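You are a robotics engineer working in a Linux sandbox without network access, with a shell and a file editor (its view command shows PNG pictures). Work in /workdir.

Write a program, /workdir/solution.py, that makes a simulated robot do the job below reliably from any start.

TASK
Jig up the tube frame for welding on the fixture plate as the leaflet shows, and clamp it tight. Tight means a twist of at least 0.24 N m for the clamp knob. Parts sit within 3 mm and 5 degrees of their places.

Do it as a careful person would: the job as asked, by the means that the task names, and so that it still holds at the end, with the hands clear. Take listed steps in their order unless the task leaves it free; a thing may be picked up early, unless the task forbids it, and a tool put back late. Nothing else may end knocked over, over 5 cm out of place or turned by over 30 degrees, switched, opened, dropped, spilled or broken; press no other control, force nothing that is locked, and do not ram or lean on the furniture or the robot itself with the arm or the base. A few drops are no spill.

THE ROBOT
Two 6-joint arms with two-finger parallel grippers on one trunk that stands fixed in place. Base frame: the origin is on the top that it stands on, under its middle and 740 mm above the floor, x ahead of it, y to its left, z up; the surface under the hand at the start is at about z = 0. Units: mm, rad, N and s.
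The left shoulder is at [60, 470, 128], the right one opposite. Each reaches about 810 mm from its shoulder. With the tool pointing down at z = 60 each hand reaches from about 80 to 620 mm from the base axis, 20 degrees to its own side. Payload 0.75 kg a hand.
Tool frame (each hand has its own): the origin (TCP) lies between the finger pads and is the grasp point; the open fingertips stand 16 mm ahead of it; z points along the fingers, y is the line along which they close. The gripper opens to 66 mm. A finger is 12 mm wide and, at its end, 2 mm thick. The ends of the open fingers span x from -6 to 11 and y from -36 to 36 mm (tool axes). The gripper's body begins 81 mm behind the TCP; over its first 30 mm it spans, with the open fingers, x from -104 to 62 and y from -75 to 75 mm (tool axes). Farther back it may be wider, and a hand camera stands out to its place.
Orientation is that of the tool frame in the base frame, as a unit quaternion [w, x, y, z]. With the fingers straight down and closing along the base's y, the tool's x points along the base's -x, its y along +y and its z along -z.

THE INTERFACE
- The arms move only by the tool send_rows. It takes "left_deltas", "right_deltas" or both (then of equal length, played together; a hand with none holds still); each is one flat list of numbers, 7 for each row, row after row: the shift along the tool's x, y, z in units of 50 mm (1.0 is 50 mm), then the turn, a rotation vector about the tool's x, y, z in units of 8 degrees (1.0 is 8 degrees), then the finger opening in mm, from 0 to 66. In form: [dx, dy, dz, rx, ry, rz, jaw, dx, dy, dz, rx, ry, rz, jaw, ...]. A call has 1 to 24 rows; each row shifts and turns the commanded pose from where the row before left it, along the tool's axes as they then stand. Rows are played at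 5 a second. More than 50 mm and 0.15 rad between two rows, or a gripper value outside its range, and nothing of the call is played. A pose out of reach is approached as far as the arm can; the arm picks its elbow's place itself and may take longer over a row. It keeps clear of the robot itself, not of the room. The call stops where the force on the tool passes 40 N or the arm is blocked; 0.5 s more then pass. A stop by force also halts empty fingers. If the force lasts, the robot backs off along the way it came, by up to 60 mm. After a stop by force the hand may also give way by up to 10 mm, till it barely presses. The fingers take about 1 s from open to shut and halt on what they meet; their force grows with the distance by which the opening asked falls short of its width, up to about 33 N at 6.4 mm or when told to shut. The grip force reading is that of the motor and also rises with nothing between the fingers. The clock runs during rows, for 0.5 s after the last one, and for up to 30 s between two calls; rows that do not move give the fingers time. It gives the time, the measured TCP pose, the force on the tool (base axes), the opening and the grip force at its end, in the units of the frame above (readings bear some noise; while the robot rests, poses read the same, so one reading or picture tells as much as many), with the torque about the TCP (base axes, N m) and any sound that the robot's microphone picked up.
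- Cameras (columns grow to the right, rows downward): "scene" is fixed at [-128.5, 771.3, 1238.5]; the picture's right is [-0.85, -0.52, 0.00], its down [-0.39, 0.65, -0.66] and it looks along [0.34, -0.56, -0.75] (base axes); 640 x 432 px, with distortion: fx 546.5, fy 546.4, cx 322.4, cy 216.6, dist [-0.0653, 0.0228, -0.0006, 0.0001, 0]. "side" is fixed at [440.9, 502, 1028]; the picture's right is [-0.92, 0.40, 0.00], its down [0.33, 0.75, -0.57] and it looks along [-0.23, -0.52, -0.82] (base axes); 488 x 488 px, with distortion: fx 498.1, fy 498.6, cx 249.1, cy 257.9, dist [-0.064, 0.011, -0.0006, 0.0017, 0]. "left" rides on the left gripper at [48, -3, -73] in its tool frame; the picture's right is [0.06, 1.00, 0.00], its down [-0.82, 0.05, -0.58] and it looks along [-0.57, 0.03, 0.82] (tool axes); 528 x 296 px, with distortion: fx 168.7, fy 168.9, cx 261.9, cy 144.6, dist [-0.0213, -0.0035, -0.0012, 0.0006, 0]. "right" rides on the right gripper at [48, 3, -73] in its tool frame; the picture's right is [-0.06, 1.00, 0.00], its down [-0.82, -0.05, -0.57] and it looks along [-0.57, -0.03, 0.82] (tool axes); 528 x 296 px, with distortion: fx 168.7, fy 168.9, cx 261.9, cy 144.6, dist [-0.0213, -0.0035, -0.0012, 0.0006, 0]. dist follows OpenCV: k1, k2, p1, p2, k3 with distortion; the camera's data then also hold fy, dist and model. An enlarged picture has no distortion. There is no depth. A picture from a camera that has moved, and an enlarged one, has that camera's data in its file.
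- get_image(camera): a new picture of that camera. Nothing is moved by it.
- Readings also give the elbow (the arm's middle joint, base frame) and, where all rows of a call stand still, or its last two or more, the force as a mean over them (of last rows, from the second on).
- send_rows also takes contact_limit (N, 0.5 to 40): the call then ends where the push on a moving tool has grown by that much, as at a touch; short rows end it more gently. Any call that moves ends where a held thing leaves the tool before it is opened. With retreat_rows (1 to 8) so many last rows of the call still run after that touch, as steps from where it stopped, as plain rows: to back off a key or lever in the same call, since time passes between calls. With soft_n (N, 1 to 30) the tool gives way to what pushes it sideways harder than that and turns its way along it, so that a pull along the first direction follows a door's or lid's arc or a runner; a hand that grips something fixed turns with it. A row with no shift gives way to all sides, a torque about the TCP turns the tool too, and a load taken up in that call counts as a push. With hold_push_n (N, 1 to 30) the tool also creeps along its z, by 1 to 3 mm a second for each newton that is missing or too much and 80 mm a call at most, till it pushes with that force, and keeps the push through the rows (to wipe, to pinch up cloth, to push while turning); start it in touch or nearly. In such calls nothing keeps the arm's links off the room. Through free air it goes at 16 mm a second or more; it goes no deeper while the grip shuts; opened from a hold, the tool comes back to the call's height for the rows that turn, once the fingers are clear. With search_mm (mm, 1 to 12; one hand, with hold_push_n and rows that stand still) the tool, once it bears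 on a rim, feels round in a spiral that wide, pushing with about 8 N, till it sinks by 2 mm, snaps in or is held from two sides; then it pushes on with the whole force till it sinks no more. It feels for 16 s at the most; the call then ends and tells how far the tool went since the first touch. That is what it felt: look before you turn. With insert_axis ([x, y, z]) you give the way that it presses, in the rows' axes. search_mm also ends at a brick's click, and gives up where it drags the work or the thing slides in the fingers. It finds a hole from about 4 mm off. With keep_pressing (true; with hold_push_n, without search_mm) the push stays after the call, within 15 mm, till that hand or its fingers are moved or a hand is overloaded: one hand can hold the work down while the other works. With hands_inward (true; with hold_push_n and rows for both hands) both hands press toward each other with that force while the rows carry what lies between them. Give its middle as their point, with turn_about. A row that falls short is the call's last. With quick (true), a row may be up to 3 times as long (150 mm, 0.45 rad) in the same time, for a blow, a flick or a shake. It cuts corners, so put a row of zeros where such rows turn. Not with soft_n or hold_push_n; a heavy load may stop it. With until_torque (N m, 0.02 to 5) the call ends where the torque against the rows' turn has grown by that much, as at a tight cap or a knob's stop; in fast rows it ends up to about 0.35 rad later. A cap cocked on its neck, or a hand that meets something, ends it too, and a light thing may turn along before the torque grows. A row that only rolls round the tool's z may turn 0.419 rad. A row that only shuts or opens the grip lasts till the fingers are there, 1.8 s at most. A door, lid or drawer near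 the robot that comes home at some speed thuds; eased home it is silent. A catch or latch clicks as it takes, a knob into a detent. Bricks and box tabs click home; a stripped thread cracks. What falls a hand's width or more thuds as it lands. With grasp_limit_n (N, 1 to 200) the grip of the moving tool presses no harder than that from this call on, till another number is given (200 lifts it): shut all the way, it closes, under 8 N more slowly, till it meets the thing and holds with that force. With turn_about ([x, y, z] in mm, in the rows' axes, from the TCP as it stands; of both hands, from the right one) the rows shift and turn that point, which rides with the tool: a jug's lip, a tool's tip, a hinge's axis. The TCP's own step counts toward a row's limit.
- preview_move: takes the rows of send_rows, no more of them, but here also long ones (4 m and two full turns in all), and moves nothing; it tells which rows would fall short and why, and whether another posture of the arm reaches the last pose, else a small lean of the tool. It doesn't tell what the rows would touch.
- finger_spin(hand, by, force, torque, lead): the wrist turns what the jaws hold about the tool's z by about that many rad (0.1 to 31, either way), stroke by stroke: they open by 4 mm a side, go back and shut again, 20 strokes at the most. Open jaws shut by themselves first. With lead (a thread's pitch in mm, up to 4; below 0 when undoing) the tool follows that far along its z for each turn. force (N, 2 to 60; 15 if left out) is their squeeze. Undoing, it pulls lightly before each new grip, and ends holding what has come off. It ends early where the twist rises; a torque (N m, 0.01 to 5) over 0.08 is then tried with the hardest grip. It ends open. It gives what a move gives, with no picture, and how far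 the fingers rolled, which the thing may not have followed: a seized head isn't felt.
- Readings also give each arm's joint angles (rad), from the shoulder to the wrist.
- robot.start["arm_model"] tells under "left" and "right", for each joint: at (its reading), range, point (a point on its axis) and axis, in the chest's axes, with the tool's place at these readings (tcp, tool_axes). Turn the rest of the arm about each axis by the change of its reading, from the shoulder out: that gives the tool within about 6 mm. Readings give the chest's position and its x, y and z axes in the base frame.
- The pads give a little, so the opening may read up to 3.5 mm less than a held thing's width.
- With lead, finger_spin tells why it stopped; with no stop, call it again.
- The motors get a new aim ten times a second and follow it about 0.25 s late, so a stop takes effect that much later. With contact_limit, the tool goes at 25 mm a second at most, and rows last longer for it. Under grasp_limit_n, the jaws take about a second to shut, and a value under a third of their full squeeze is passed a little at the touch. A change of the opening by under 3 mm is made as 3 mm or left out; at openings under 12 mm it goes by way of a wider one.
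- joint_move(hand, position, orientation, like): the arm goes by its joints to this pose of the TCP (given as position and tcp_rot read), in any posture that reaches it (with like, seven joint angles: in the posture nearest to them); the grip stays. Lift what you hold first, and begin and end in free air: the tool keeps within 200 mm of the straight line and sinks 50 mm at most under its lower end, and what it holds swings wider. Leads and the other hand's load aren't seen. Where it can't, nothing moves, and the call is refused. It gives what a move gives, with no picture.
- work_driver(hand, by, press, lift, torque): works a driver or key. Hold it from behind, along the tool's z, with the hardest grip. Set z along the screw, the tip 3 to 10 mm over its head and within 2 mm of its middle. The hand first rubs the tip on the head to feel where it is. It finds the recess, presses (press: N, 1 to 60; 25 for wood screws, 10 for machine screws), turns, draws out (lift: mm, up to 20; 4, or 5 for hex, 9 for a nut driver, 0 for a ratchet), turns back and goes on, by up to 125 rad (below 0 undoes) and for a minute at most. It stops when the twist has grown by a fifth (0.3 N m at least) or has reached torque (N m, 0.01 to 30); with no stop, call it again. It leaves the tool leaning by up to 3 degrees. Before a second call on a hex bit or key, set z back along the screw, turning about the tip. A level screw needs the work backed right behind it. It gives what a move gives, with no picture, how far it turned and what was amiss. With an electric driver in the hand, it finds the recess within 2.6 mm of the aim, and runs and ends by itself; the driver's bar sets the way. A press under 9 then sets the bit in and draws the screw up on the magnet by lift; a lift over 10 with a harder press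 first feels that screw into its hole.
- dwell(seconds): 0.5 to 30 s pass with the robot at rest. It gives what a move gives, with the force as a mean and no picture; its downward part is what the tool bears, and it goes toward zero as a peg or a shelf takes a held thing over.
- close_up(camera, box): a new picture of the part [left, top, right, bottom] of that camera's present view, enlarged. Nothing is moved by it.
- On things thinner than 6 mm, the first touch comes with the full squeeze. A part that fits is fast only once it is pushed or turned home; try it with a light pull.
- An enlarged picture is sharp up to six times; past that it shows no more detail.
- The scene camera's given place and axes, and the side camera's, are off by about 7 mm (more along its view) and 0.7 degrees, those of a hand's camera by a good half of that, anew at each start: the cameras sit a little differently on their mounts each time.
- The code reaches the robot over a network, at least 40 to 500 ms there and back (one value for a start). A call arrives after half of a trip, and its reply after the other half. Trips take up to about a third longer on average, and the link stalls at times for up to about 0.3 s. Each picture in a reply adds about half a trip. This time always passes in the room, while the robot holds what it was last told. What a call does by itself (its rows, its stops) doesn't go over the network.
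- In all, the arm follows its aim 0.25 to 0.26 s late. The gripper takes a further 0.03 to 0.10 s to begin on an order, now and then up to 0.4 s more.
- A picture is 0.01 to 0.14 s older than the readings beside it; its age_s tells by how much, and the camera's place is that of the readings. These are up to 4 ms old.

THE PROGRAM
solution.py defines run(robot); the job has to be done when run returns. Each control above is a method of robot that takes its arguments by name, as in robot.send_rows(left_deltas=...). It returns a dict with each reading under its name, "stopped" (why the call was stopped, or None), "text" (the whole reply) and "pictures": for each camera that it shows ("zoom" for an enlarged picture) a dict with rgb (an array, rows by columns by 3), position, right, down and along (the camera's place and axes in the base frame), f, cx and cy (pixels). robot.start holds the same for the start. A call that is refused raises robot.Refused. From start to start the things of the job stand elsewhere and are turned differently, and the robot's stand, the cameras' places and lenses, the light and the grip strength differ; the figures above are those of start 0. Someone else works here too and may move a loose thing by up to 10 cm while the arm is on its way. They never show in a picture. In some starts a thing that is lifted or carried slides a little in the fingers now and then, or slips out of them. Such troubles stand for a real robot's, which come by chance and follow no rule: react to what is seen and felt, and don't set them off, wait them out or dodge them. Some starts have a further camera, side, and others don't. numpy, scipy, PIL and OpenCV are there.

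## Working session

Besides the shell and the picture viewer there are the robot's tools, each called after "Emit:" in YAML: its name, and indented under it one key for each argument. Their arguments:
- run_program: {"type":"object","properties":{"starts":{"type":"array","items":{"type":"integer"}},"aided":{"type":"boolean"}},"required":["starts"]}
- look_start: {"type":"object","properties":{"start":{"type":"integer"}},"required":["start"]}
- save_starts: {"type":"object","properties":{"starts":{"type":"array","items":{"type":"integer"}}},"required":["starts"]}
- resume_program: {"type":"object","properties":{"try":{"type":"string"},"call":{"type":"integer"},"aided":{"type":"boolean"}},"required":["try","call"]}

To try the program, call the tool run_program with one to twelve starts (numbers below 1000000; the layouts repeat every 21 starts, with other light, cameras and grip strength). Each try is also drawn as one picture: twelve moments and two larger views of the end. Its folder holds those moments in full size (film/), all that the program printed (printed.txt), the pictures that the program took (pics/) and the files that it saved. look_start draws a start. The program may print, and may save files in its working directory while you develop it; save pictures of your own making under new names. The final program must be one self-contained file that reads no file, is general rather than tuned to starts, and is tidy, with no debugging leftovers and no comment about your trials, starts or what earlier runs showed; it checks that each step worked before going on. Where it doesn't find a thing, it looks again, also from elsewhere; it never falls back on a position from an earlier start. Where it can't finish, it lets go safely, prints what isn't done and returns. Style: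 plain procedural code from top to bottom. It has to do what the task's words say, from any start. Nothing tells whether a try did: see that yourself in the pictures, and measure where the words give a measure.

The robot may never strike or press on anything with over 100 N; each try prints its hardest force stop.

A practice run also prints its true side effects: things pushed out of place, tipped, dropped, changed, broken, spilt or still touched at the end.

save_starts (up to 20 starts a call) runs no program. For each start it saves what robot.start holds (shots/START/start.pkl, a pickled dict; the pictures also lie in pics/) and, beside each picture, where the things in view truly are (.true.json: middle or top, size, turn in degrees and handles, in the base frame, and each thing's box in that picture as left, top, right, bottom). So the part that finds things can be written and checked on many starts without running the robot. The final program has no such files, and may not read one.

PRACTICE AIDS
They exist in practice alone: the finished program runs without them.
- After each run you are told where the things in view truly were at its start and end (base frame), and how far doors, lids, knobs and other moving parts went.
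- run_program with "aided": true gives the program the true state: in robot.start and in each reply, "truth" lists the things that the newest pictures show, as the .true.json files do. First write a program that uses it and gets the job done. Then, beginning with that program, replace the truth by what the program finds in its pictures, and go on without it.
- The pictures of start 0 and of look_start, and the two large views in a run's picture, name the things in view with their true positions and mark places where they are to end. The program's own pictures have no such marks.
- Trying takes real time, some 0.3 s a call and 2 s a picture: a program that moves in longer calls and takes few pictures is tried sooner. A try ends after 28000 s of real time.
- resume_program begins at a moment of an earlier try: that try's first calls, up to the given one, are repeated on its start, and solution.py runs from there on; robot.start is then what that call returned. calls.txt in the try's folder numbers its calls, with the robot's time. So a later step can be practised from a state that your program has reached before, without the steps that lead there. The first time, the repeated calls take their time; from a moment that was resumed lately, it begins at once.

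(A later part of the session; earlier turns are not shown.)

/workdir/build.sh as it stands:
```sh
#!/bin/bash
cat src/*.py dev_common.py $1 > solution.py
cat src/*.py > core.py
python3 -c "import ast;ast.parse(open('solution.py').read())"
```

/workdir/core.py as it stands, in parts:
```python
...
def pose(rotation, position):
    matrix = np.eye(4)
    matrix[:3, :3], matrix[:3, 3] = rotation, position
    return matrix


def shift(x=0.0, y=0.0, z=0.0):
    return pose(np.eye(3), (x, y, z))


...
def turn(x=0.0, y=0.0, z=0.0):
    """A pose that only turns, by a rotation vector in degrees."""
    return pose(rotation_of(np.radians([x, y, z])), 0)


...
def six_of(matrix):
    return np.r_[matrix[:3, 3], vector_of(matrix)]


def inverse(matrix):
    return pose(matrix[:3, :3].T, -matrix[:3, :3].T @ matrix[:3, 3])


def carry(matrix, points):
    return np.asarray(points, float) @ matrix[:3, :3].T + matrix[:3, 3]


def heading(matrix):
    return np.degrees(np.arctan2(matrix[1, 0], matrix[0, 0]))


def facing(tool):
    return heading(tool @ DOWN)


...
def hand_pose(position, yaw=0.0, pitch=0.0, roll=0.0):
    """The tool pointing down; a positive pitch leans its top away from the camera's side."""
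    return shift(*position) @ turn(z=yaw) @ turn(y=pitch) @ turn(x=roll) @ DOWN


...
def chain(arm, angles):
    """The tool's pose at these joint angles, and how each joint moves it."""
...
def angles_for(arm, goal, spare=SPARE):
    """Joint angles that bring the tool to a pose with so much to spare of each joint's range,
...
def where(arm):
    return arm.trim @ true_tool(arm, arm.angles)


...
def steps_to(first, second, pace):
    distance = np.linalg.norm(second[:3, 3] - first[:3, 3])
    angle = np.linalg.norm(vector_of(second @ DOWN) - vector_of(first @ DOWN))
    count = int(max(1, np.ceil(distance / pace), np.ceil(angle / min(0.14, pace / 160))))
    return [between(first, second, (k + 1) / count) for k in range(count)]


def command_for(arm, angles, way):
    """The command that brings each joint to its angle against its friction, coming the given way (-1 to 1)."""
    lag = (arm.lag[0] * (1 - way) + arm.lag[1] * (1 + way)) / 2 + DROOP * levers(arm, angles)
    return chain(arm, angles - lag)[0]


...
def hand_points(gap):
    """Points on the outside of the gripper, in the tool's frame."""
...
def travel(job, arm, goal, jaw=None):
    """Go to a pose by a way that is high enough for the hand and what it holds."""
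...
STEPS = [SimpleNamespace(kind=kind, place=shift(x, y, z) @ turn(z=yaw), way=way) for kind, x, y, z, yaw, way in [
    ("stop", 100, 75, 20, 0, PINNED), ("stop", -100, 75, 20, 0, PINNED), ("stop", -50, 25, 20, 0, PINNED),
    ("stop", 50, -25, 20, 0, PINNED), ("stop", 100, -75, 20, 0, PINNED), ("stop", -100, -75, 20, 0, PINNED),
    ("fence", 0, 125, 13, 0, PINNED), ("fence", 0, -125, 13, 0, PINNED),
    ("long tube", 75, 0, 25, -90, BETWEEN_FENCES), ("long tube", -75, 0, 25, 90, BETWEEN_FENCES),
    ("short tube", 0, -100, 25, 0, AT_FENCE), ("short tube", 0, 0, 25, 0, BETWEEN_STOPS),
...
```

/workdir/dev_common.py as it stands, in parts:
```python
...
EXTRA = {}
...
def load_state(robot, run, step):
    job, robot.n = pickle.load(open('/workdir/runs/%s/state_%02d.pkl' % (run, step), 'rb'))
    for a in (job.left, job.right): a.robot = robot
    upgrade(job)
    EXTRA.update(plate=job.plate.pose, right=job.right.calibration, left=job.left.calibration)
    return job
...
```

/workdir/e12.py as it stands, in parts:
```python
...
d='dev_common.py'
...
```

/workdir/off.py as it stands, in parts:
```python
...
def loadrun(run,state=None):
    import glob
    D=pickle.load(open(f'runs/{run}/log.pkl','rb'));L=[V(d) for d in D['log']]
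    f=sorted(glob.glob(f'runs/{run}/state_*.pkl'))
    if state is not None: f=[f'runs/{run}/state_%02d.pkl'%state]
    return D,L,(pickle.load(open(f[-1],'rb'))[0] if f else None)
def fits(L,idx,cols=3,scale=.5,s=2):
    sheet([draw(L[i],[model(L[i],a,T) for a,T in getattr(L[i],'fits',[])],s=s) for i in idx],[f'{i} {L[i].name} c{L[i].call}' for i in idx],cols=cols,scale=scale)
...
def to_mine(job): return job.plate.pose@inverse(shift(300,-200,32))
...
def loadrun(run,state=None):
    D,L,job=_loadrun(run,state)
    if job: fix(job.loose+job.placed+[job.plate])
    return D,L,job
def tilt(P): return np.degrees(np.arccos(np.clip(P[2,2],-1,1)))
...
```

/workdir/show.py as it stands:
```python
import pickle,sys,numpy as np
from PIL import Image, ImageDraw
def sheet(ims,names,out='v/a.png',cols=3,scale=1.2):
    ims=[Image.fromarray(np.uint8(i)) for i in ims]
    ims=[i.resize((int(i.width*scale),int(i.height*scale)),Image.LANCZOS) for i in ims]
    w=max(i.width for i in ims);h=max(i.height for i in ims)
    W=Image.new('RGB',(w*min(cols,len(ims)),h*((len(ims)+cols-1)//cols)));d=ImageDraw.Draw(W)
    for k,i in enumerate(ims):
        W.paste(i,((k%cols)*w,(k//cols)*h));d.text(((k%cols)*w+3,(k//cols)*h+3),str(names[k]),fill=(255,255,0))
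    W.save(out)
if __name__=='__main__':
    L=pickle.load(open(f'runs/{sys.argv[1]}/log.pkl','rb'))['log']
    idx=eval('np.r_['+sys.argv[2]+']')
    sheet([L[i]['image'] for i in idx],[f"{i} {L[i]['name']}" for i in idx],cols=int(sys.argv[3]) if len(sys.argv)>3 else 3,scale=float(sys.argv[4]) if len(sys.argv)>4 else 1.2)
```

Emit:
run_program:
  starts: [1,2,3,8]
  aided: true

```text
start 1: the program ran to its end; ended at 1035 s after 650 calls; force stops 0; side effects: none; picture: runs/026_start1/film.png
truly, at the start (base frame, mm): round stop middle [407.0, -391.0, 23.0], turned -82.0 degrees; round stop middle [415.0, -448.0, 23.0], turned -82.0 degrees; round stop middle [422.0, -504.0, 23.0], turned -82.0 degrees; round stop middle [461.0, -384.0, 23.0], turned -82.0 degrees; round stop middle [469.0, -440.0, 23.0], turned -82.0 degrees; round stop middle [477.0, -497.0, 23.0], turned -82.0 degrees; fence bar middle [288.0, -408.0, 20.0], turned -82.0 degrees; fence bar middle [296.0, -464.0, 20.0], turned -82.0 degrees; long tube middle [303.0, 2.0, 13.0], turned 0.0 degrees; long tube middle [290.0, 56.0, 13.0], turned -3.0 degrees; short tube middle [150.0, 113.0, 13.0], turned 2.0 degrees; short tube middle [432.0, 149.0, 13.0], turned -21.0 degrees; short tube middle [234.0, 188.0, 13.0], turned -12.0 degrees; clamp strap middle [465.0, -32.0, 5.0], turned -83.0 degrees; clamp strap middle [490.0, -219.0, 5.0], turned -86.0 degrees; clamp knob middle [260.0, -533.0, 41.0], turned -82.0 degrees
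truly, at the end (base frame, mm): round stop middle [200.0, -125.0, 35.0], turned -81.0 degrees; round stop middle [250.0, -175.0, 35.0], turned -81.0 degrees; round stop middle [400.0, -275.0, 35.0], turned -81.0 degrees; round stop middle [400.0, -125.0, 35.0], turned -81.0 degrees; round stop middle [350.0, -225.0, 35.0], turned -80.0 degrees; round stop middle [200.0, -275.0, 35.0], turned -82.0 degrees; fence bar middle [300.0, -75.0, 32.0], turned -90.0 degrees; fence bar middle [300.0, -325.0, 32.0], turned -90.0 degrees; long tube middle [376.0, -199.0, 45.0], turned 90.0 degrees; long tube middle [225.0, -199.0, 45.0], turned -90.0 degrees; short tube middle [301.0, -301.0, 45.0], turned 0.0 degrees; short tube middle [302.0, -200.0, 45.0], turned 0.0 degrees; short tube middle [302.0, -100.0, 45.0], turned 0.0 degrees; clamp strap middle [300.0, -274.0, 62.0], turned 0.0 degrees; clamp strap middle [301.0, -125.0, 62.0], turned 180.0 degrees; clamp knob middle [300.0, -275.0, 60.0], turned -98.0 degrees
The frame is jigged up and clamped.

start 2: the program ran to its end; ended at 1049 s after 658 calls; force stops 0; side effects: none; picture: runs/026_start2/film.png
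truly, at the start (base frame, mm): round stop middle [404.0, -407.0, 23.0], turned -90.0 degrees; round stop middle [404.0, -464.0, 23.0], turned -90.0 degrees; round stop middle [403.0, -521.0, 23.0], turned -90.0 degrees; round stop middle [459.0, -408.0, 23.0], turned -90.0 degrees; round stop middle [459.0, -465.0, 23.0], turned -90.0 degrees; round stop middle [458.0, -522.0, 23.0], turned -90.0 degrees; fence bar middle [284.0, -406.0, 20.0], turned -90.0 degrees; fence bar middle [284.0, -463.0, 20.0], turned -90.0 degrees; long tube middle [187.0, -33.0, 13.0], turned -2.0 degrees; long tube middle [279.0, 38.0, 13.0], turned -13.0 degrees; short tube middle [232.0, 116.0, 13.0], turned 4.0 degrees; short tube middle [420.0, 146.0, 13.0], turned -1.0 degrees; short tube middle [227.0, 184.0, 13.0], turned 2.0 degrees; clamp strap middle [462.0, -31.0, 5.0], turned -83.0 degrees; clamp strap middle [482.0, -252.0, 5.0], turned -96.0 degrees; clamp knob middle [238.0, -526.0, 41.0], turned -90.0 degrees
truly, at the end (base frame, mm): round stop middle [400.0, -125.0, 35.0], turned -92.0 degrees; round stop middle [250.0, -175.0, 35.0], turned -92.0 degrees; round stop middle [400.0, -275.0, 35.0], turned -93.0 degrees; round stop middle [200.0, -125.0, 35.0], turned -92.0 degrees; round stop middle [350.0, -225.0, 35.0], turned -92.0 degrees; round stop middle [200.0, -275.0, 35.0], turned -91.0 degrees; fence bar middle [300.0, -75.0, 32.0], turned -90.0 degrees; fence bar middle [300.0, -325.0, 32.0], turned -90.0 degrees; long tube middle [376.0, -199.0, 45.0], turned -90.0 degrees; long tube middle [225.0, -201.0, 45.0], turned -89.0 degrees; short tube middle [302.0, -301.0, 45.0], turned 0.0 degrees; short tube middle [300.0, -99.0, 45.0], turned 0.0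 degrees; short tube middle [302.0, -200.0, 45.0], turned 0.0 degrees; clamp strap middle [299.0, -125.0, 62.0], turned -180.0 degrees; clamp strap middle [300.0, -275.0, 62.0], turned -180.0 degrees; clamp knob middle [300.0, -275.0, 60.0], turned -116.0 degrees
The frame is jigged up and clamped.

start 3: the program ran to its end; ended at 1309 s after 819 calls; force stops 0; side effects: none; picture: runs/026_start3/film.png
truly, at the start (base frame, mm): round stop middle [374.0, -400.0, 23.0], turned -88.0 degrees; round stop middle [376.0, -457.0, 23.0], turned -88.0 degrees; round stop middle [377.0, -514.0, 23.0], turned -88.0 degrees; round stop middle [429.0, -398.0, 23.0], turned -88.0 degrees; round stop middle [431.0, -455.0, 23.0], turned -88.0 degrees; round stop middle [432.0, -512.0, 23.0], turned -88.0 degrees; fence bar middle [254.0, -403.0, 20.0], turned -88.0 degrees; fence bar middle [256.0, -460.0, 20.0], turned -88.0 degrees; long tube middle [289.0, -3.0, 13.0], turned 1.0 degrees; long tube middle [286.0, 58.0, 13.0], turned -3.0 degrees; short tube middle [207.0, 113.0, 13.0], turned 3.0 degrees; short tube middle [408.0, 136.0, 13.0], turned 22.0 degrees; short tube middle [276.0, 206.0, 13.0], turned 3.0 degrees; clamp strap middle [444.0, -21.0, 5.0], turned -94.0 degrees; clamp strap middle [479.0, -271.0, 5.0], turned -92.0 degrees; clamp knob middle [212.0, -524.0, 41.0], turned -88.0 degrees
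truly, at the end (base frame, mm): round stop middle [200.0, -125.0, 35.0], turned -87.0 degrees; round stop middle [250.0, -175.0, 35.0], turned -87.0 degrees; round stop middle [200.0, -275.0, 35.0], turned -88.0 degrees; round stop middle [400.0, -125.0, 35.0], turned -88.0 degrees; round stop middle [350.0, -225.0, 35.0], turned -89.0 degrees; round stop middle [400.0, -275.0, 35.0], turned -88.0 degrees; fence bar middle [300.0, -75.0, 32.0], turned -90.0 degrees; fence bar middle [300.0, -325.0, 32.0], turned -90.0 degrees; long tube middle [376.0, -200.0, 45.0], turned 90.0 degrees; long tube middle [225.0, -199.0, 45.0], turned -89.0 degrees; short tube middle [300.0, -99.0, 45.0], turned 0.0 degrees; short tube middle [301.0, -299.0, 45.0], turned 0.0 degrees; short tube middle [301.0, -199.0, 45.0], turned 0.0 degrees; clamp strap middle [300.0, -126.0, 62.0], turned 0.0 degrees; clamp strap middle [301.0, -274.0, 62.0], turned -180.0 degrees; clamp knob middle [300.0, -275.0, 60.0], turned -64.0 degrees
Mishap: the strap slipped out of the fingers.
Mishap: a strap has shifted.
Mishap: stopped in row 6 (right hand): the arm was blocked (upper arm on something outside); the commanded pose is now the measured one.
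Mishap: stopped in row 3 (right hand): the arm was blocked; the commanded pose is now the measured one.
Mishap: a strap has shifted.
Mishap: the knob is not where it was.
The frame is jigged up and clamped.

start 8: the program ran to its end; ended at 1682 s after 917 calls; force stops 0; side effects: none; picture: runs/026_start8/film.png
truly, at the start (base frame, mm): round stop middle [385.0, -423.0, 23.0], turned -93.0 degrees; round stop middle [382.0, -480.0, 23.0], turned -93.0 degrees; round stop middle [380.0, -536.0, 23.0], turned -93.0 degrees; round stop middle [440.0, -425.0, 23.0], turned -93.0 degrees; round stop middle [437.0, -482.0, 23.0], turned -93.0 degrees; round stop middle [434.0, -539.0, 23.0], turned -93.0 degrees; fence bar middle [265.0, -417.0, 20.0], turned -93.0 degrees; fence bar middle [262.0, -474.0, 20.0], turned -93.0 degrees; long tube middle [187.0, -11.0, 13.0], turned 6.0 degrees; long tube middle [242.0, 45.0, 13.0], turned -2.0 degrees; short tube middle [197.0, 115.0, 13.0], turned 5.0 degrees; short tube middle [403.0, 121.0, 13.0], turned -26.0 degrees; short tube middle [320.0, 211.0, 13.0], turned -8.0 degrees; clamp strap middle [459.0, -52.0, 5.0], turned -82.0 degrees; clamp strap middle [468.0, -264.0, 5.0], turned -84.0 degrees; clamp knob middle [214.0, -535.0, 41.0], turned -93.0 degrees
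truly, at the end (base frame, mm): round stop middle [400.0, -125.0, 35.0], turned -93.0 degrees; round stop middle [250.0, -175.0, 35.0], turned -94.0 degrees; round stop middle [400.0, -275.0, 35.0], turned -93.0 degrees; round stop middle [200.0, -125.0, 35.0], turned -93.0 degrees; round stop middle [350.0, -225.0, 35.0], turned -93.0 degrees; round stop middle [200.0, -275.0, 35.0], turned -93.0 degrees; fence bar middle [300.0, -75.0, 32.0], turned -90.0 degrees; fence bar middle [300.0, -325.0, 32.0], turned -90.0 degrees; long tube middle [376.0, -200.0, 45.0], turned 90.0 degrees; long tube middle [224.0, -199.0, 45.0], turned -90.0 degrees; short tube middle [301.0, -301.0, 45.0], turned 0.0 degrees; short tube middle [302.0, -99.0, 45.0], turned 0.0 degrees; short tube middle [299.0, -199.0, 45.0], turned 0.0 degrees; clamp strap middle [301.0, -125.0, 62.0], turned 180.0 degrees; clamp strap middle [300.0, -275.0, 62.0], turned 180.0 degrees; clamp knob middle [214.0, -534.0, 41.0], turned -93.0 degrees
Mishap: the right arm fell short of a pose.
Mishap: the right arm fell short of a pose.
Mishap: the right arm fell short of a pose.
Mishap: no knob was found.
Mishap: the right arm fell short of a pose.
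Mishap: the right arm fell short of a pose.
Mishap: the right arm fell short of a pose.
Mishap: the right arm fell short of a pose.
Mishap: no knob was found.
Mishap: the right arm fell short of a pose.
Mishap: no knob was found.
Mishap: the right arm fell short of a pose.
Not done: place a knob.
```

```bash
cd /workdir && grep -n -A60 "STATE 14" runs/026_start3/notes.txt | grep -v " bring \| trim \| twist " | cut -c1-260 | head -50; echo; grep "TROUBLE\|FAIL\| pin \|STATE 1[56]\|examine knob" runs/026_start8/notes.txt | cut -c1-420 | head -14
```

```text
268:358 STATE 14 call 514
269-359 examine strap sh1.00 n303 #148
270-364 grasp strap [0.9 -0.0 -0.1] [0.1 -0.4 -0.1 -0.2 -0.0 -0.1] 22.0 pitch 0 yaw 88
271-364 grip strap sh1.00 n109 #149 [-0.0 -0.5 -0.1 -0.0 0.1 -0.0] / 1.00 1.00
274-367 grip strap sh0.99 n108 #151 [1.2 1.6 -0.3 -0.0 -0.3 0.1] / 0.99 0.99
277-369 seated strap [0.4 0.1 -0.1 0.3 -0.1 0.2]
279-373 measure strap sh1.00 n172 #153 [0.4 0.8 0.5 0.1 -0.2 0.3] [0.4 -74.2 35.5]
280-373 STATE 15 call 536
281-374 examine knob sh0.53 n71 #155
282-378 grasp knob [0.1 0.0 1.0] [-0.3 0.0 -1.4 -0.2 0.2 0.2] 34.7 pitch 35 yaw -90
283-378 grip knob sh0.70 n71 #156 [-0.3 0.0 0.4 -0.0 0.0 0.0] / 0.70 0.70
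284-379 TROUBLE right stopped in row 6 (right hand): the arm was blocked (upper arm on something outside); the c [217.3 -505.7 178.1] 34.7 rows 19 [6.0 4.5 1.6] [-0.7 1.8 -1.4] time: 791.3 left_position: [306.4, 432.2, 248.1] left_tcp_rot: [0.001, -0.007, 1.0,
285-379 FAIL knob stopped in row 6 (right hand): the arm was blocked (upper arm on something outsi call 546
286-379 STATE 52 call 546
287-379 TROUBLE right stopped in row 3 (right hand): the arm was blocked; the commanded pose is now the measured [220.4 -488.9 177.0] 34.7 rows 26 [5.6 3.6 1.9] [0.0 0.9 -0.9] time: 794.4 left_position: [306.4, 432.2, 248.1] left_tcp_rot: [0.001, -0.007, 1.0, 
288-379 FAIL knob stopped in row 3 (right hand): the arm was blocked; the commanded pose is now th call 549
289-379 STATE 53 call 549
293-386 measure strap sh1.00 n172 #160 [0.4 2.3 0.4 -0.1 -0.1 -0.0] [0.4 77.3 35.4]
294-386 FAIL knob a strap has shifted call 561
295-386 STATE 54 call 561
296-390 pin strap sh0.97 n499 #165 [297.7 -117.3 61.1] [0.2 -0.5 57.0] 0.6
298-391 measure strap sh1.00 n172 #167 [-0.7 0.6 1.1 0.1 -0.0 0.3] [-0.7 -74.4 36.1]
300-392 measure strap sh0.99 n171 #169 [0.8 2.2 0.2 0.0 -0.1 -0.0] [0.8 77.2 35.2]
301-393 examine knob sh0.31 n62 #171
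302-393 FAIL knob the knob is not where it was call 581
303-393 STATE 55 call 581
304-413 examine knob sh0.51 n68 #188
305-418 grasp knob [0.1 -0.9 -0.1] [-0.9 -0.0 0.4 0.2 -0.0 -0.2] 34.7 pitch 35 yaw -90
306-418 grip knob sh0.68 n69 #189 [-0.2 -0.0 -0.2 -0.0 0.1 -0.0] / 0.68 0.68
309-421 grip knob sh0.81 n140 #191 [0.4 0.4 -0.3 -0.0 0.4 0.0] / 0.81 0.80
310-421 strap knob sh0.88 n130 #191 [-0.2 0.3 -0.1 0.0 0.0 -0.0]
321-431 seated knob [-0.7 0.8 -0.5 -0.1 0.0 -0.3]
323-435 measure knob sh0.62 n83 #193 [-0.9 0.2 -0.3 0.1 -0.2 -1.7] [-0.9 75.2 67.7]
324-440 measure knob sh0.57 n70 #194 [-0.0 -0.1 0.3 -0.2 0.0 -0.2] [-0.9 75.1 68.3]
325-445 measure knob sh0.60 n73 #195 [0.1 0.2 -1.0 -0.4 -0.0 44.0] [-0.8 75.3 67.2]
326-450 measure knob sh0.60 n71 #196 [-0.3 0.1 -1.1 -0.4 -0.1 30.0] [-1.1 75.4 66.1]
327-455 measure knob sh0.53 n65 #197 [0.0 -0.1 -1.1 -0.4 -0.1 13.1] [-1.1 75.4 65.0]
328-460 measure knob sh0.60 n73 #198 [0.0 -0.2 -1.1 -0.3 -0.1 -1.3] [-1.1 75.2 63.9]

338 STATE 15 call 477
339 examine knob sh0.50 n67 #137
397 STATE 16 call 552
398 examine knob sh0.59 n79 #150
400 TROUBLE right the right arm fell short of a pose [210.2 -535.7 92.5] 55.7 rows 6 [0.7 -0.5 5.8] [-0.6 1.7 -1.1] time: 894.7 left_position: [287.1, 444.9, 240.7] left_tcp_rot: [-0.007, 0.017, 1.0, 0.001] left_force: [-0.6, -0.2, -0.1] left_moment: [-0.03, 0.02, -0.01] left_finger_gap: 39.3 left_finger_force: 0.0 left_joint angles: [0.112, -0.422, 0.0, 1.944, -0.002, 1.632, 0.075] left_elbow: [-8.0, 478.1, 426.0] r
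400 FAIL knob the right arm fell short of a pose call 560
405 pin knob sh0.51 n262 #155 [211.7 -538.5 67.5] [0.6 0.4 57.0] -3.0
406 examine knob sh0.44 n86 #157
408 TROUBLE right the right arm fell short of a pose [213.5 -534.6 89.4] 55.7 rows 6 [-0.2 -0.1 1.8] [-1.2 0.7 -0.3] time: 942.8 left_position: [287.2, 445.4, 241.6] left_tcp_rot: [-0.006, 0.017, 1.0, 0.001] left_force: [0.3, 0.2, 0.9] left_moment: [-0.01, -0.03, 0.05] left_finger_gap: 39.3 left_finger_force: 0.1 left_joint angles: [0.108, -0.421, 0.0, 1.941, -0.002, 1.635, 0.073] left_elbow: [-8.0, 476.8, 426.2] rig
408 FAIL knob the right arm fell short of a pose call 582
413 pin knob sh0.44 n231 #162 [211.6 -538.5 67.3] [2.9 2.8 56.9] -2.4
416 pin knob sh0.51 n197 #165 [211.6 -538.6 66.9] [-0.4 2.4 56.9] -2.9
417 examine knob sh0.44 n86 #167
420 TROUBLE right the right arm fell short of a pose [211.5 -535.5 91.0] 55.7 rows 6 [0.1 0.9 2.8] [-0.8 0.5 0.4] time: 1011.1 left_position: [287.2, 445.5, 241.6] left_tcp_rot: [-0.007, 0.017, 1.0, 0.001] left_force: [-0.1, -1.0, -0.4] left_moment: [0.0, -0.01, -0.01] left_finger_gap: 39.3 left_finger_force: 0.0 left_joint angles: [0.108, -0.421, 0.0, 1.941, -0.002, 1.635, 0.073] left_elbow: [-8.0, 476.8, 426.2] rig
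```

```bash
cd /workdir && cat > an25.py <<'E'
from off import *
D,L,job=loadrun('026_start8',16);C=D['calls'];print('wall',job.right.wall,job.plate.pose[:3,3])
for c in C[396:401]: print(c['true'][:3,3].round(),'face %.0f tilt %.0f'%(facing(c['true']),180-tilt(c['true'])),c['angles'])
D,L,job=loadrun('026_start3',52);C=D['calls'];print('wall',job.right.wall,job.plate.pose[:3,3],job.right.angles)
for c in C[374:383]: print(c['true'][:3,3].round(),'face %.0f tilt %.0f'%(facing(c['true']),180-tilt(c['true'])),c['angles'],c['n'])
a=job.right;print(a.points[1],chain(a,a.angles)[0][:3,3])
E
python3 an25.py; grep -n "out of reach" runs/026_start8/calls.txt | head -3; sed -n 545,549p runs/026_start3/calls.txt | cut -c1-400; sed -n 559,561p runs/026_start8/calls.txt | cut -c1-600; sed -n 235,262p runs/026_start3/notes.txt | cut -c1-200 | grep -v "bring\|trim"
```

```text
wall -600.0 [ 301.77 -204.3    32.  ]
[ 303. -130.  133.] face 59 tilt 2 [0.95 0.25 1.55 0.04 1.36 0.01]
[ 216. -530.  132.] face -90 tilt 35 [ 0.34 -0.57  2.54 -0.54  1.42  2.16]
[ 211. -537.  110.] face -90 tilt 35 [ 0.31 -0.55  2.61 -0.56  1.33  2.19]
[ 211. -536.  101.] face -90 tilt 35 [ 0.31 -0.53  2.64 -0.56  1.29  2.22]
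[ 210. -535.  124.] face -90 tilt 35 [ 0.32 -0.59  2.58 -0.55  1.38  2.15]
wall -588.0 [ 297.51 -194.53   32.  ] [ 0.45 -0.59  2.39 -0.57  1.62  2.09]
[ 215. -516.  111.] face -90 tilt 35 [ 0.42 -0.5   2.58 -0.6   1.37  2.2 ] 1
[ 214. -517.  101.] face -90 tilt 35 [ 0.42 -0.48  2.61 -0.61  1.34  2.22] 4
[ 214. -517.   78.] face -90 tilt 35 [ 0.42 -0.42  2.66 -0.63  1.24  2.28] 6
[ 214. -517.   78.] face -90 tilt 35 [ 0.41 -0.41  2.66 -0.63  1.24  2.28] 1
[ 214. -518.  127.] face -90 tilt 35 [ 0.4  -0.55  2.55 -0.6   1.43  2.14] 10
[220.  29.  42.] face -1 tilt 41 [1.04 0.98 0.77 0.58 1.76 1.07] 24
[220.  30.  27.] face -0 tilt 41 [1.05 1.   0.79 0.57 1.72 1.04] 5
[220.  30.  23.] face -0 tilt 41 [1.04 1.   0.81 0.58 1.71 1.03] 6
[219.  30.  23.] face 0 tilt 41 [1.04 1.   0.81 0.58 1.71 1.03] 1
[  60.  -470.   128.3] [ 221.43 -511.42  180.07]
545 789.4 s send_rows
546 791.3 s send_rows
547 791.4 s close_up
548 792.4 s joint_move
549 794.4 s send_rows
559 894.7 s send_rows
560 895.1 s close_up
561 897.2 s send_rows
321 seated short tube [-0.2 -0.3 -1.1 0.2 0.1 0.1]
325 measure short tube sh0.98 n96 #123 [-0.1 -0.7 0.1 0.1 0.4 0.1] [0.1 100.7 25.1]
325 STATE 13 call 452
326 examine strap sh0.99 n340 #125
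330 grasp strap [1.1 1.1 1.0] [1.8 -1.4 -0.7 0.1 -0.1 0.3] 21.7 pitch 20 yaw -93
330 grip strap sh0.99 n141 #126 [-0.3 0.1 0.1 -0.2 -0.1 0.8] / 0.99 0.99
331 TROUBLE right the strap slipped out of the fingers [441.1 9.3 111.9] 0.0 rows 21 [-7.0 -8.0 -2.7] [1.2 -2.1 -0.1] time: 672.9 left_position: [308.6, 431.5, 244.2] left_tcp_rot: [0.0, -0.01, 1.0, -
331 FAIL strap the strap slipped out of the fingers call 462
331 STATE 50 call 462
335 pin strap sh0.90 n311 #130 [448.1 -9.5 4.3] [0.1 1.1 57.0] -99.8
336 examine strap sh0.99 n342 #132
341 grasp strap [1.0 0.2 0.4] [0.6 -2.1 -0.6 0.2 0.1 0.0] 21.7 pitch 0 yaw -100
341 grip strap sh1.00 n98 #133 [0.4 -0.3 -0.2 -0.0 -0.1 -0.5] / 1.00 1.00
344 grip strap sh1.00 n99 #135 [-2.1 1.4 0.4 -0.0 -0.0 0.0] / 1.00 0.99
348 seated strap [0.3 1.2 -0.6 0.1 0.2 -0.1]
352 measure strap sh1.00 n172 #137 [0.6 2.3 0.4 0.0 -0.0 -0.0] [0.6 77.3 35.4]
353 measure strap sh1.00 n172 #139 [0.6 2.3 0.3 0.1 -0.1 -0.0] [0.6 77.3 35.3]
```

```bash
cd /workdir && cat > an26.py <<'E'
from off import *
import core,glob
for r in sorted(glob.glob('runs/02[2-6]_start*')):
    if not glob.glob(r+'/state_00.pkl'): continue
    D,L,job=loadrun(r[5:],0);a=job.right;C=[c for c in D['calls'] if c['arm']=='right']
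    k=min(a.points[1][1]+300*np.sin(c['angles'][0])*np.sin(c['angles'][1]+a.calibration[1]) for c in C)
    print(r[5:],'wall',a.wall,'plate yaw %.1f'%heading(job.plate.pose),'true wall %.0f'%carry(inverse(to_mine(job)),[400,a.wall,0])[1],'off1 %.1f'%np.degrees(a.calibration[1]),'knee-wall %.0f'%(k-a.wall),'max q2 %.2f'%max(c['angles'][2] for c in C))
D,L,job=loadrun('026_start3',52);a=job.right;C=D['calls'];upgrade=None
a.angles=C[378]['angles'];a.aim=C[378]['aim']
def mv(arm,*goals,**k):
    P=where(arm);n=0
    for g in goals:
        for s in steps_to(P,g,40):
            q=angles_for(arm,s,0);w=arm.wall;arm.wall=-999;q=angles_for(arm,s,0);arm.wall=w;n+=1
            print(n,s[:3,3].round(),q[:3],'knee-wall %.0f'%(arm.points[1][1]+300*np.sin(q[0])*np.sin(q[1])-arm.wall))
        P=g
core.move=mv
goal=job.plate.pose@STEPS[15].place
travel(job,a,shift(z=65)@goal@turn(z=0)@inverse(a.grip))
E
python3 an26.py | head -32
```

```text
022_start10 wall -582.0 plate yaw 1.7 true wall -597 off1 -0.5 knee-wall 44 max q2 2.57
022_start11 wall -600.0 plate yaw -0.7 true wall -593 off1 0.3 knee-wall 59 max q2 2.58
022_start8 wall -600.0 plate yaw -0.6 true wall -595 off1 0.5 knee-wall 73 max q2 2.60
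022_start9 wall -592.0 plate yaw 0.2 true wall -595 off1 0.0 knee-wall 48 max q2 2.55
023_start12 wall -594.0 plate yaw -0.1 true wall -594 off1 -0.0 knee-wall 60 max q2 2.61
023_start13 wall -594.0 plate yaw -0.0 true wall -595 off1 0.1 knee-wall 53 max q2 2.55
023_start14 wall -596.0 plate yaw 0.1 true wall -595 off1 -0.5 knee-wall 60 max q2 2.48
023_start15 wall -590.0 plate yaw 0.2 true wall -594 off1 -0.3 knee-wall 38 max q2 2.69
023_start16 wall -594.0 plate yaw 0.0 true wall -595 off1 0.0 knee-wall 61 max q2 2.51
023_start17 wall -586.0 plate yaw 1.1 true wall -596 off1 -0.0 knee-wall 45 max q2 2.59
023_start18 wall -598.0 plate yaw -0.2 true wall -595 off1 -0.1 knee-wall 64 max q2 2.56
023_start19 wall -604.0 plate yaw -0.8 true wall -593 off1 0.3 knee-wall 55 max q2 2.62
026_start1 wall -588.0 plate yaw 0.6 true wall -594 off1 -0.3 knee-wall 49 max q2 2.53
026_start2 wall -602.0 plate yaw -0.7 true wall -596 off1 0.2 knee-wall 59 max q2 2.61
026_start3 wall -588.0 plate yaw 0.6 true wall -594 off1 -0.3 knee-wall 51 max q2 2.66
026_start8 wall -600.0 plate yaw -0.5 true wall -595 off1 0.4 knee-wall 69 max q2 2.64
1 [ 214. -518.  152.] [ 0.4  -0.59  2.49] knee-wall 53
2 [ 214. -518.  177.] [ 0.4  -0.61  2.42] knee-wall 50
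3 [ 222. -493.  177.] [ 0.51 -0.54  2.37] knee-wall 42
4 [ 230. -467.  177.] [ 0.6  -0.46  2.32] knee-wall 42
5 [ 238. -429.  177.] [ 0.72 -0.36  2.24] knee-wall 49
6 [ 245. -392.  177.] [ 0.8  -0.25  2.15] knee-wall 65
7 [ 252. -354.  177.] [ 0.87 -0.14  2.04] knee-wall 86
8 [ 260. -316.  177.] [ 0.93 -0.03  1.92] knee-wall 110
9 [ 267. -279.  177.] [0.97 0.08 1.78] knee-wall 138
10 [ 275. -241.  177.] [1.01 0.19 1.63] knee-wall 166
11 [ 282. -203.  177.] [1.04 0.31 1.46] knee-wall 197
12 [ 289. -166.  177.] [1.07 0.44 1.25] knee-wall 230
13 [ 297. -128.  177.] [1.09 0.59 1.  ] knee-wall 266
14 [ 297. -118.  168.] [1.1  0.63 0.96] knee-wall 276
```

```bash
cd /workdir && cat > exp12.py <<'E'
def experiment(robot):
    job=load_state(robot,'026_start8',16);arm=job.right
    def short(goal):
        w=arm.wall;arm.wall=-999;q=angles_for(arm,goal,0);arm.wall=w
        if q is None: return 'ik',None
        aim=command_for(arm,q,np.zeros(6));rows=[];P=arm.aim
        for a in (hand_pose((300,-420,200),facing(aim)/2),shift(z=60)@aim,aim):
            s=six_of(inverse(P)@a);P=a;rows+=[*(s[:3]/50),*(np.degrees(s[3:])/8),50]
        return robot.preview_move(right_deltas=[float(v) for v in rows]),q
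    r,q=short(hand_pose((211,-537,78),-90,-35));print({k:v for k,v in r.items() if k in('text','stopped')},list(r)[:12])
    r,q=short(hand_pose((260,-537,78),-90,-35));print(r['text'])
    out=[]
    for yaw,pitch in ((-90,-35),(-120,-35),(-60,-35),(90,18),(60,18),(120,18),(-90,-48),(0,0),(-30,-35)):
        for y in (-537,-500):
            for x in range(240,150,-6):
                r,q=short(hand_pose((x,y,78),yaw,pitch))
                if q is None or 'short' in r['text'].replace('none falls short','').replace('no row','') and 'body' in r['text'] or 'itself' in r['text']: break
            out.append((yaw,pitch,y,x,q,r if q is None else r['text']))
    EXTRA['o']=out
    for o in out: print(o[:4],o[4])
E
./build.sh exp12.py
```

```text
(no output)
```

Emit:
resume_program:
  try: "026_start8"
  call: 552

```text
start 8: the program ran to its end; ended at 913 s after 129 calls; force stops 0; side effects: none; picture: runs/027_start8/film.png
truly, at the start (base frame, mm): round stop middle [385.0, -423.0, 23.0], turned -93.0 degrees; round stop middle [382.0, -480.0, 23.0], turned -93.0 degrees; round stop middle [380.0, -536.0, 23.0], turned -93.0 degrees; round stop middle [440.0, -425.0, 23.0], turned -93.0 degrees; round stop middle [437.0, -482.0, 23.0], turned -93.0 degrees; round stop middle [434.0, -539.0, 23.0], turned -93.0 degrees; fence bar middle [265.0, -417.0, 20.0], turned -93.0 degrees; fence bar middle [262.0, -474.0, 20.0], turned -93.0 degrees; long tube middle [187.0, -11.0, 13.0], turned 6.0 degrees; long tube middle [242.0, 45.0, 13.0], turned -2.0 degrees; short tube middle [197.0, 115.0, 13.0], turned 5.0 degrees; short tube middle [403.0, 121.0, 13.0], turned -26.0 degrees; short tube middle [320.0, 211.0, 13.0], turned -8.0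 degrees; clamp strap middle [459.0, -52.0, 5.0], turned -82.0 degrees; clamp strap middle [468.0, -264.0, 5.0], turned -84.0 degrees; clamp knob middle [214.0, -535.0, 41.0], turned -93.0 degrees
truly, at the end (base frame, mm): round stop middle [400.0, -125.0, 35.0], turned -93.0 degrees; round stop middle [250.0, -175.0, 35.0], turned -94.0 degrees; round stop middle [400.0, -275.0, 35.0], turned -93.0 degrees; round stop middle [200.0, -125.0, 35.0], turned -93.0 degrees; round stop middle [350.0, -225.0, 35.0], turned -93.0 degrees; round stop middle [200.0, -275.0, 35.0], turned -93.0 degrees; fence bar middle [300.0, -75.0, 32.0], turned -90.0 degrees; fence bar middle [300.0, -325.0, 32.0], turned -90.0 degrees; long tube middle [376.0, -200.0, 45.0], turned 90.0 degrees; long tube middle [224.0, -199.0, 45.0], turned -90.0 degrees; short tube middle [301.0, -301.0, 45.0], turned 0.0 degrees; short tube middle [302.0, -99.0, 45.0], turned 0.0 degrees; short tube middle [299.0, -199.0, 45.0], turned 0.0 degrees; clamp strap middle [301.0, -125.0, 62.0], turned 180.0 degrees; clamp strap middle [300.0, -275.0, 62.0], turned 180.0 degrees; clamp knob middle [214.0, -534.0, 41.0], turned -93.0 degrees
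{'stopped': None, 'text': "right hand would fall short: row 3 (row 3: the arm would meet the robot's body; short by 8.0 mm and 0.0 rad; no clear posture reaches the last pose from here; it does with the tool turned by [0.035, 0.227, -0.14] rad about the base axes)"} ['stopped', 'text', 'right hand would fall short', 'pictures']
every row is in reach
(-90, -35, -537, 210) [ 0.31 -0.47  2.69 -0.58  1.19  2.28]
(-90, -35, -500, 210) [ 0.51 -0.41  2.65 -0.51  1.27  2.43]
(-120, -35, -537, 198) [ 0.16 -0.31  2.57 -0.43  1.32  2.57]
(-120, -35, -500, 204) [ 0.33 -0.26  2.52 -0.35  1.37  2.69]
(-60, -35, -537, 216) [ 0.31 -0.74  2.83 -0.67  1.02  1.82]
(-60, -35, -500, 222) [ 0.58 -0.62  2.77 -0.64  1.12  2.07]
(90, 18, -537, 204) [-0.04 -0.61  2.66 -0.31  1.09 -1.35]
(90, 18, -500, 204) [ 0.22 -0.59  2.66 -0.29  1.16 -1.12]
(60, 18, -537, 198) [-0.08 -0.5   2.6  -0.26  1.18 -0.9 ]
(60, 18, -500, 204) [ 0.13 -0.47  2.58 -0.22  1.22 -0.71]
(120, 18, -537, 198) [-0.13 -0.79  2.75 -0.25  1.   -2.  ]
(120, 18, -500, 210) [ 0.19 -0.72  2.72 -0.3   1.05 -1.65]
(-90, -48, -537, 222) [ 0.46 -0.27  2.67 -0.72  1.29  2.55]
(-90, -48, -500, 216) [ 0.65 -0.22  2.62 -0.6   1.36  2.65]
(0, 0, -537, 174) [-0.53 -0.69  2.67  0.04  1.15 -0.45]
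(0, 0, -500, 174) [-0.26 -0.76  2.7   0.04  1.19 -0.17]
(-30, -35, -537, 192) [-0.29 -1.24  2.94 -0.13  0.83  0.4 ]
(-30, -35, -500, 210) [ 0.49 -1.05  2.91 -0.57  1.    1.37]
```

```bash
cd /workdir && cat > an27.py <<'E'
from off import *
D,L,_=loadrun('027_start8');job=loadrun('026_start8',16)[2];a=job.right
for yaw,pitch,y,x,q,t in D['more']['o']:
    T=chain(a,q)[0];P=carry(T,hand_points(50));d=np.hypot(P[:,0]-60,P[:,1]+470);k=d.argmin();kx=P[:,0].argmin()
    R=carry(T,[(0,s*75,-100) for s in (-1,1)]);dr=np.hypot(R[:,0]-60,R[:,1]+470)
    print(yaw,pitch,y,x,'rad %.0f'%d[k],P[k].round(),'minx %.0f'%P[kx,0],'rail %.0f'%dr.min(),t[30:85] if q is not None else t)
E
python3 an27.py; python3 - <<'E'
from PIL import Image
Image.open('/workdir/runs/026_start8/film.png').size and None
import glob;print(sorted(glob.glob('/workdir/runs/026_start8/film/*'))[-4:])
E
```

```text
-90 -35 -537 210 rad 76 [ 135. -463.  128.] minx 131 rail 73 ow 3 (row 3: the arm would meet the robot's body; short
-90 -35 -500 210 rad 71 [ 130. -460.  150.] minx 130 rail 82 ow 3 (row 3: the arm would meet the robot's body; short
-120 -35 -537 198 rad 89 [ 148. -462.  151.] minx 148 rail 108 ow 3 (row 3: the arm would meet the robot's body; short
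-120 -35 -500 204 rad 104 [ 163. -458.  123.] minx 154 rail 128 ow 3 (row 3: the arm would meet the robot's body; short
-60 -35 -537 216 rad 69 [ 117. -509.  126.] minx 117 rail 74 ow 3 (row 3: the arm would meet the robot's body; short
-60 -35 -500 222 rad 61 [ 121. -473.  127.] minx 121 rail 63 ow 3 (row 3: the arm would meet the robot's body; short
90 18 -537 204 rad 73 [ 132. -481.  146.] minx 127 rail 74 ow 3 (row 3: the arm would meet the robot's body; short
90 18 -500 204 rad 67 [ 126. -482.  157.] minx 126 rail 69 ow 3 (row 3: the arm would meet the robot's body; short
60 18 -537 198 rad 80 [ 139. -482.  158.] minx 139 rail 93 ow 3 (row 3: the arm would meet the robot's body; short
60 18 -500 204 rad 87 [ 144. -445.  159.] minx 144 rail 108 ow 3 (row 3: the arm would meet the robot's body; short
120 18 -537 198 rad 74 [ 110. -524.  145.] minx 110 rail 87 ow 3 (row 3: the arm would meet the robot's body; short
120 18 -500 210 rad 63 [ 121. -487.  145.] minx 121 rail 72 ow 3 (row 3: the arm would meet the robot's body; short
-90 -48 -537 222 rad 82 [ 142. -482.  139.] minx 142 rail 86 ow 3 (row 3: the arm would meet the robot's body; short
-90 -48 -500 216 rad 79 [ 135. -445.  140.] minx 135 rail 94 ow 3 (row 3: the arm would meet the robot's body; short
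0 0 -537 174 rad 72 [ 116. -515.  158.] minx 114 rail 125 ow 3 (row 3: the arm would meet the robot's body; short
0 0 -500 174 rad 56 [ 115. -477.  159.] minx 113 rail 132 ow 3 (row 3: the arm would meet the robot's body; short
-30 -35 -537 192 rad 50 [ 106. -489.  109.] minx 98 rail 105 ow 3 (row 3: the arm would meet the robot's body; short
-30 -35 -500 210 rad 63 [ 120. -451.  108.] minx 112 rail 82 ow 3 (row 3: the arm would meet the robot's body; short
['/workdir/runs/026_start8/film/08_955s.png', '/workdir/runs/026_start8/film/09_1118s.png', '/workdir/runs/026_start8/film/10_1378s.png', '/workdir/runs/026_start8/film/11_1682s.png']
```

```bash
cd /workdir && for r in 026_start1 026_start2 026_start8 023_start12 023_start16; do echo $r; grep "grip strap\|seated strap\|measure strap" runs/$r/notes.txt | cut -d' ' -f2,7- | cut -c1-70 | tr '\n' '|' ; echo; done; cat > an28.py <<'E'
from off import *
D,L,job=loadrun('026_start3',52)
fits(L,[133,135,137,171,188,149],cols=3,scale=.5)
E
python3 an28.py
```

```text
026_start1
grip [0.0 -1.2 -0.2 0.0 0.1 0.0] / 1.00 1.00|grip [-0.6 1.5 0.0 -0.0 -0.1 -0.0] / 0.97 1.00|seated -0.1 -0.0 -0.1]|measure [-0.5 -0.8 0.7 0.1 -0.2 -0.1] [-0.5 74.2 35.7]|grip [0.5 0.9 -0.2 0.0 -0.2 -0.1] / 0.60 0.60|seated 0.5 -0.3 -0.0]|measure [-0.1 1.3 0.5 0.1 -0.1 -0.1] [-0.1 -73.7 35.5]|
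026_start2
grip [-0.1 1.1 0.1 -0.0 -0.2 0.5] / 1.00 1.00|grip [1.1 -1.8 0.3 0.0 0.2 -0.2] / 0.88 0.99|seated -0.2 0.0 0.2]|measure [-0.1 -0.3 0.3 0.1 -0.2 0.4] [-0.1 74.7 35.3]|grip [0.2 1.3 0.5 -0.0 -0.0 -0.1] / 0.97 0.97|grip [0.5 -2.0 0.3 -0.0 -0.0 -0.0] / 1.00 1.00|seated -0.1 -0.1 0.1]|measure [0.0 -0.6 -0.4 0.1 0.1 0.2] [0.0 -75.6 34.6]|
026_start8
grip [-0.2 -0.3 -0.1 0.0 -0.2 -0.7] / 1.00 1.00|grip [1.2 0.9 0.2 0.0 0.1 0.1] / 0.93 0.95|seated -0.1 0.1 -0.1]|measure [1.5 -0.0 -0.6 0.0 0.0 0.0] [1.5 75.0 34.4]|grip [-0.2 -0.6 0.2 -0.0 -0.1 -0.1] / 1.00 1.00|grip [0.7 1.5 0.3 0.0 -0.0 -0.1] / 1.00 0.80|seated 0.1 0.1 0.1]|measure [-1.0 -0.6 0.6 0.0 0.4 -0.0] [-1.0 -75.6 35.6]|measure [-0.9 -0.6 0.6 -0.0 0.3 0.0] [-0.9 -75.6 35.6]|measure [0.2 -0.7 -0.7 -0.0 0.1 -0.0] [0.2 -75.7 34.3]|measure [-1.0 -0.6 0.8 0.0 0.3 0.0] [-1.0 -75.6 35.8]|
023_start12
grip [0.6 -1.1 -0.3 0.0 -0.2 -0.1] / 1.00 1.00|grip [0.9 0.8 0.6 -0.0 0.0 0.0] / 0.99 1.00|seated 0.1 -0.1 0.3]|measure [-0.5 -0.1 -0.3 0.0 -0.3 0.4] [-0.5 74.9 34.7]|grip [0.9 0.8 -0.3 -0.0 -0.0 0.1] / 0.98 0.98|grip [0.2 -1.2 -0.1 -0.0 0.0 -0.1] / 1.00 1.00|seated 0.1 -0.2 0.1]|measure [-0.7 -0.1 0.4 -0.0 -0.0 0.2] [-0.7 -75.1 35.4]|
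023_start16
grip [-0.4 -0.8 -0.0 -0.0 -0.1 0.3] / 0.99 0.99|grip [0.1 1.4 0.4 0.0 0.1 -0.1] / 1.00 0.98|seated 0.2 -0.0 -0.0]|measure [0.5 0.2 -0.1 0.0 0.1 0.0] [0.5 75.2 34.9]|grip [0.2 1.0 0.1 -0.0 0.0 -0.1] / 1.00 1.00|grip [1.9 -0.5 -0.1 -0.0 -0.1 0.0] / 1.00 1.00|seated -0.1 -0.3 0.2]|measure [-1.3 0.3 0.6 0.0 0.2 0.1] [-1.3 -74.7 35.6]|
```

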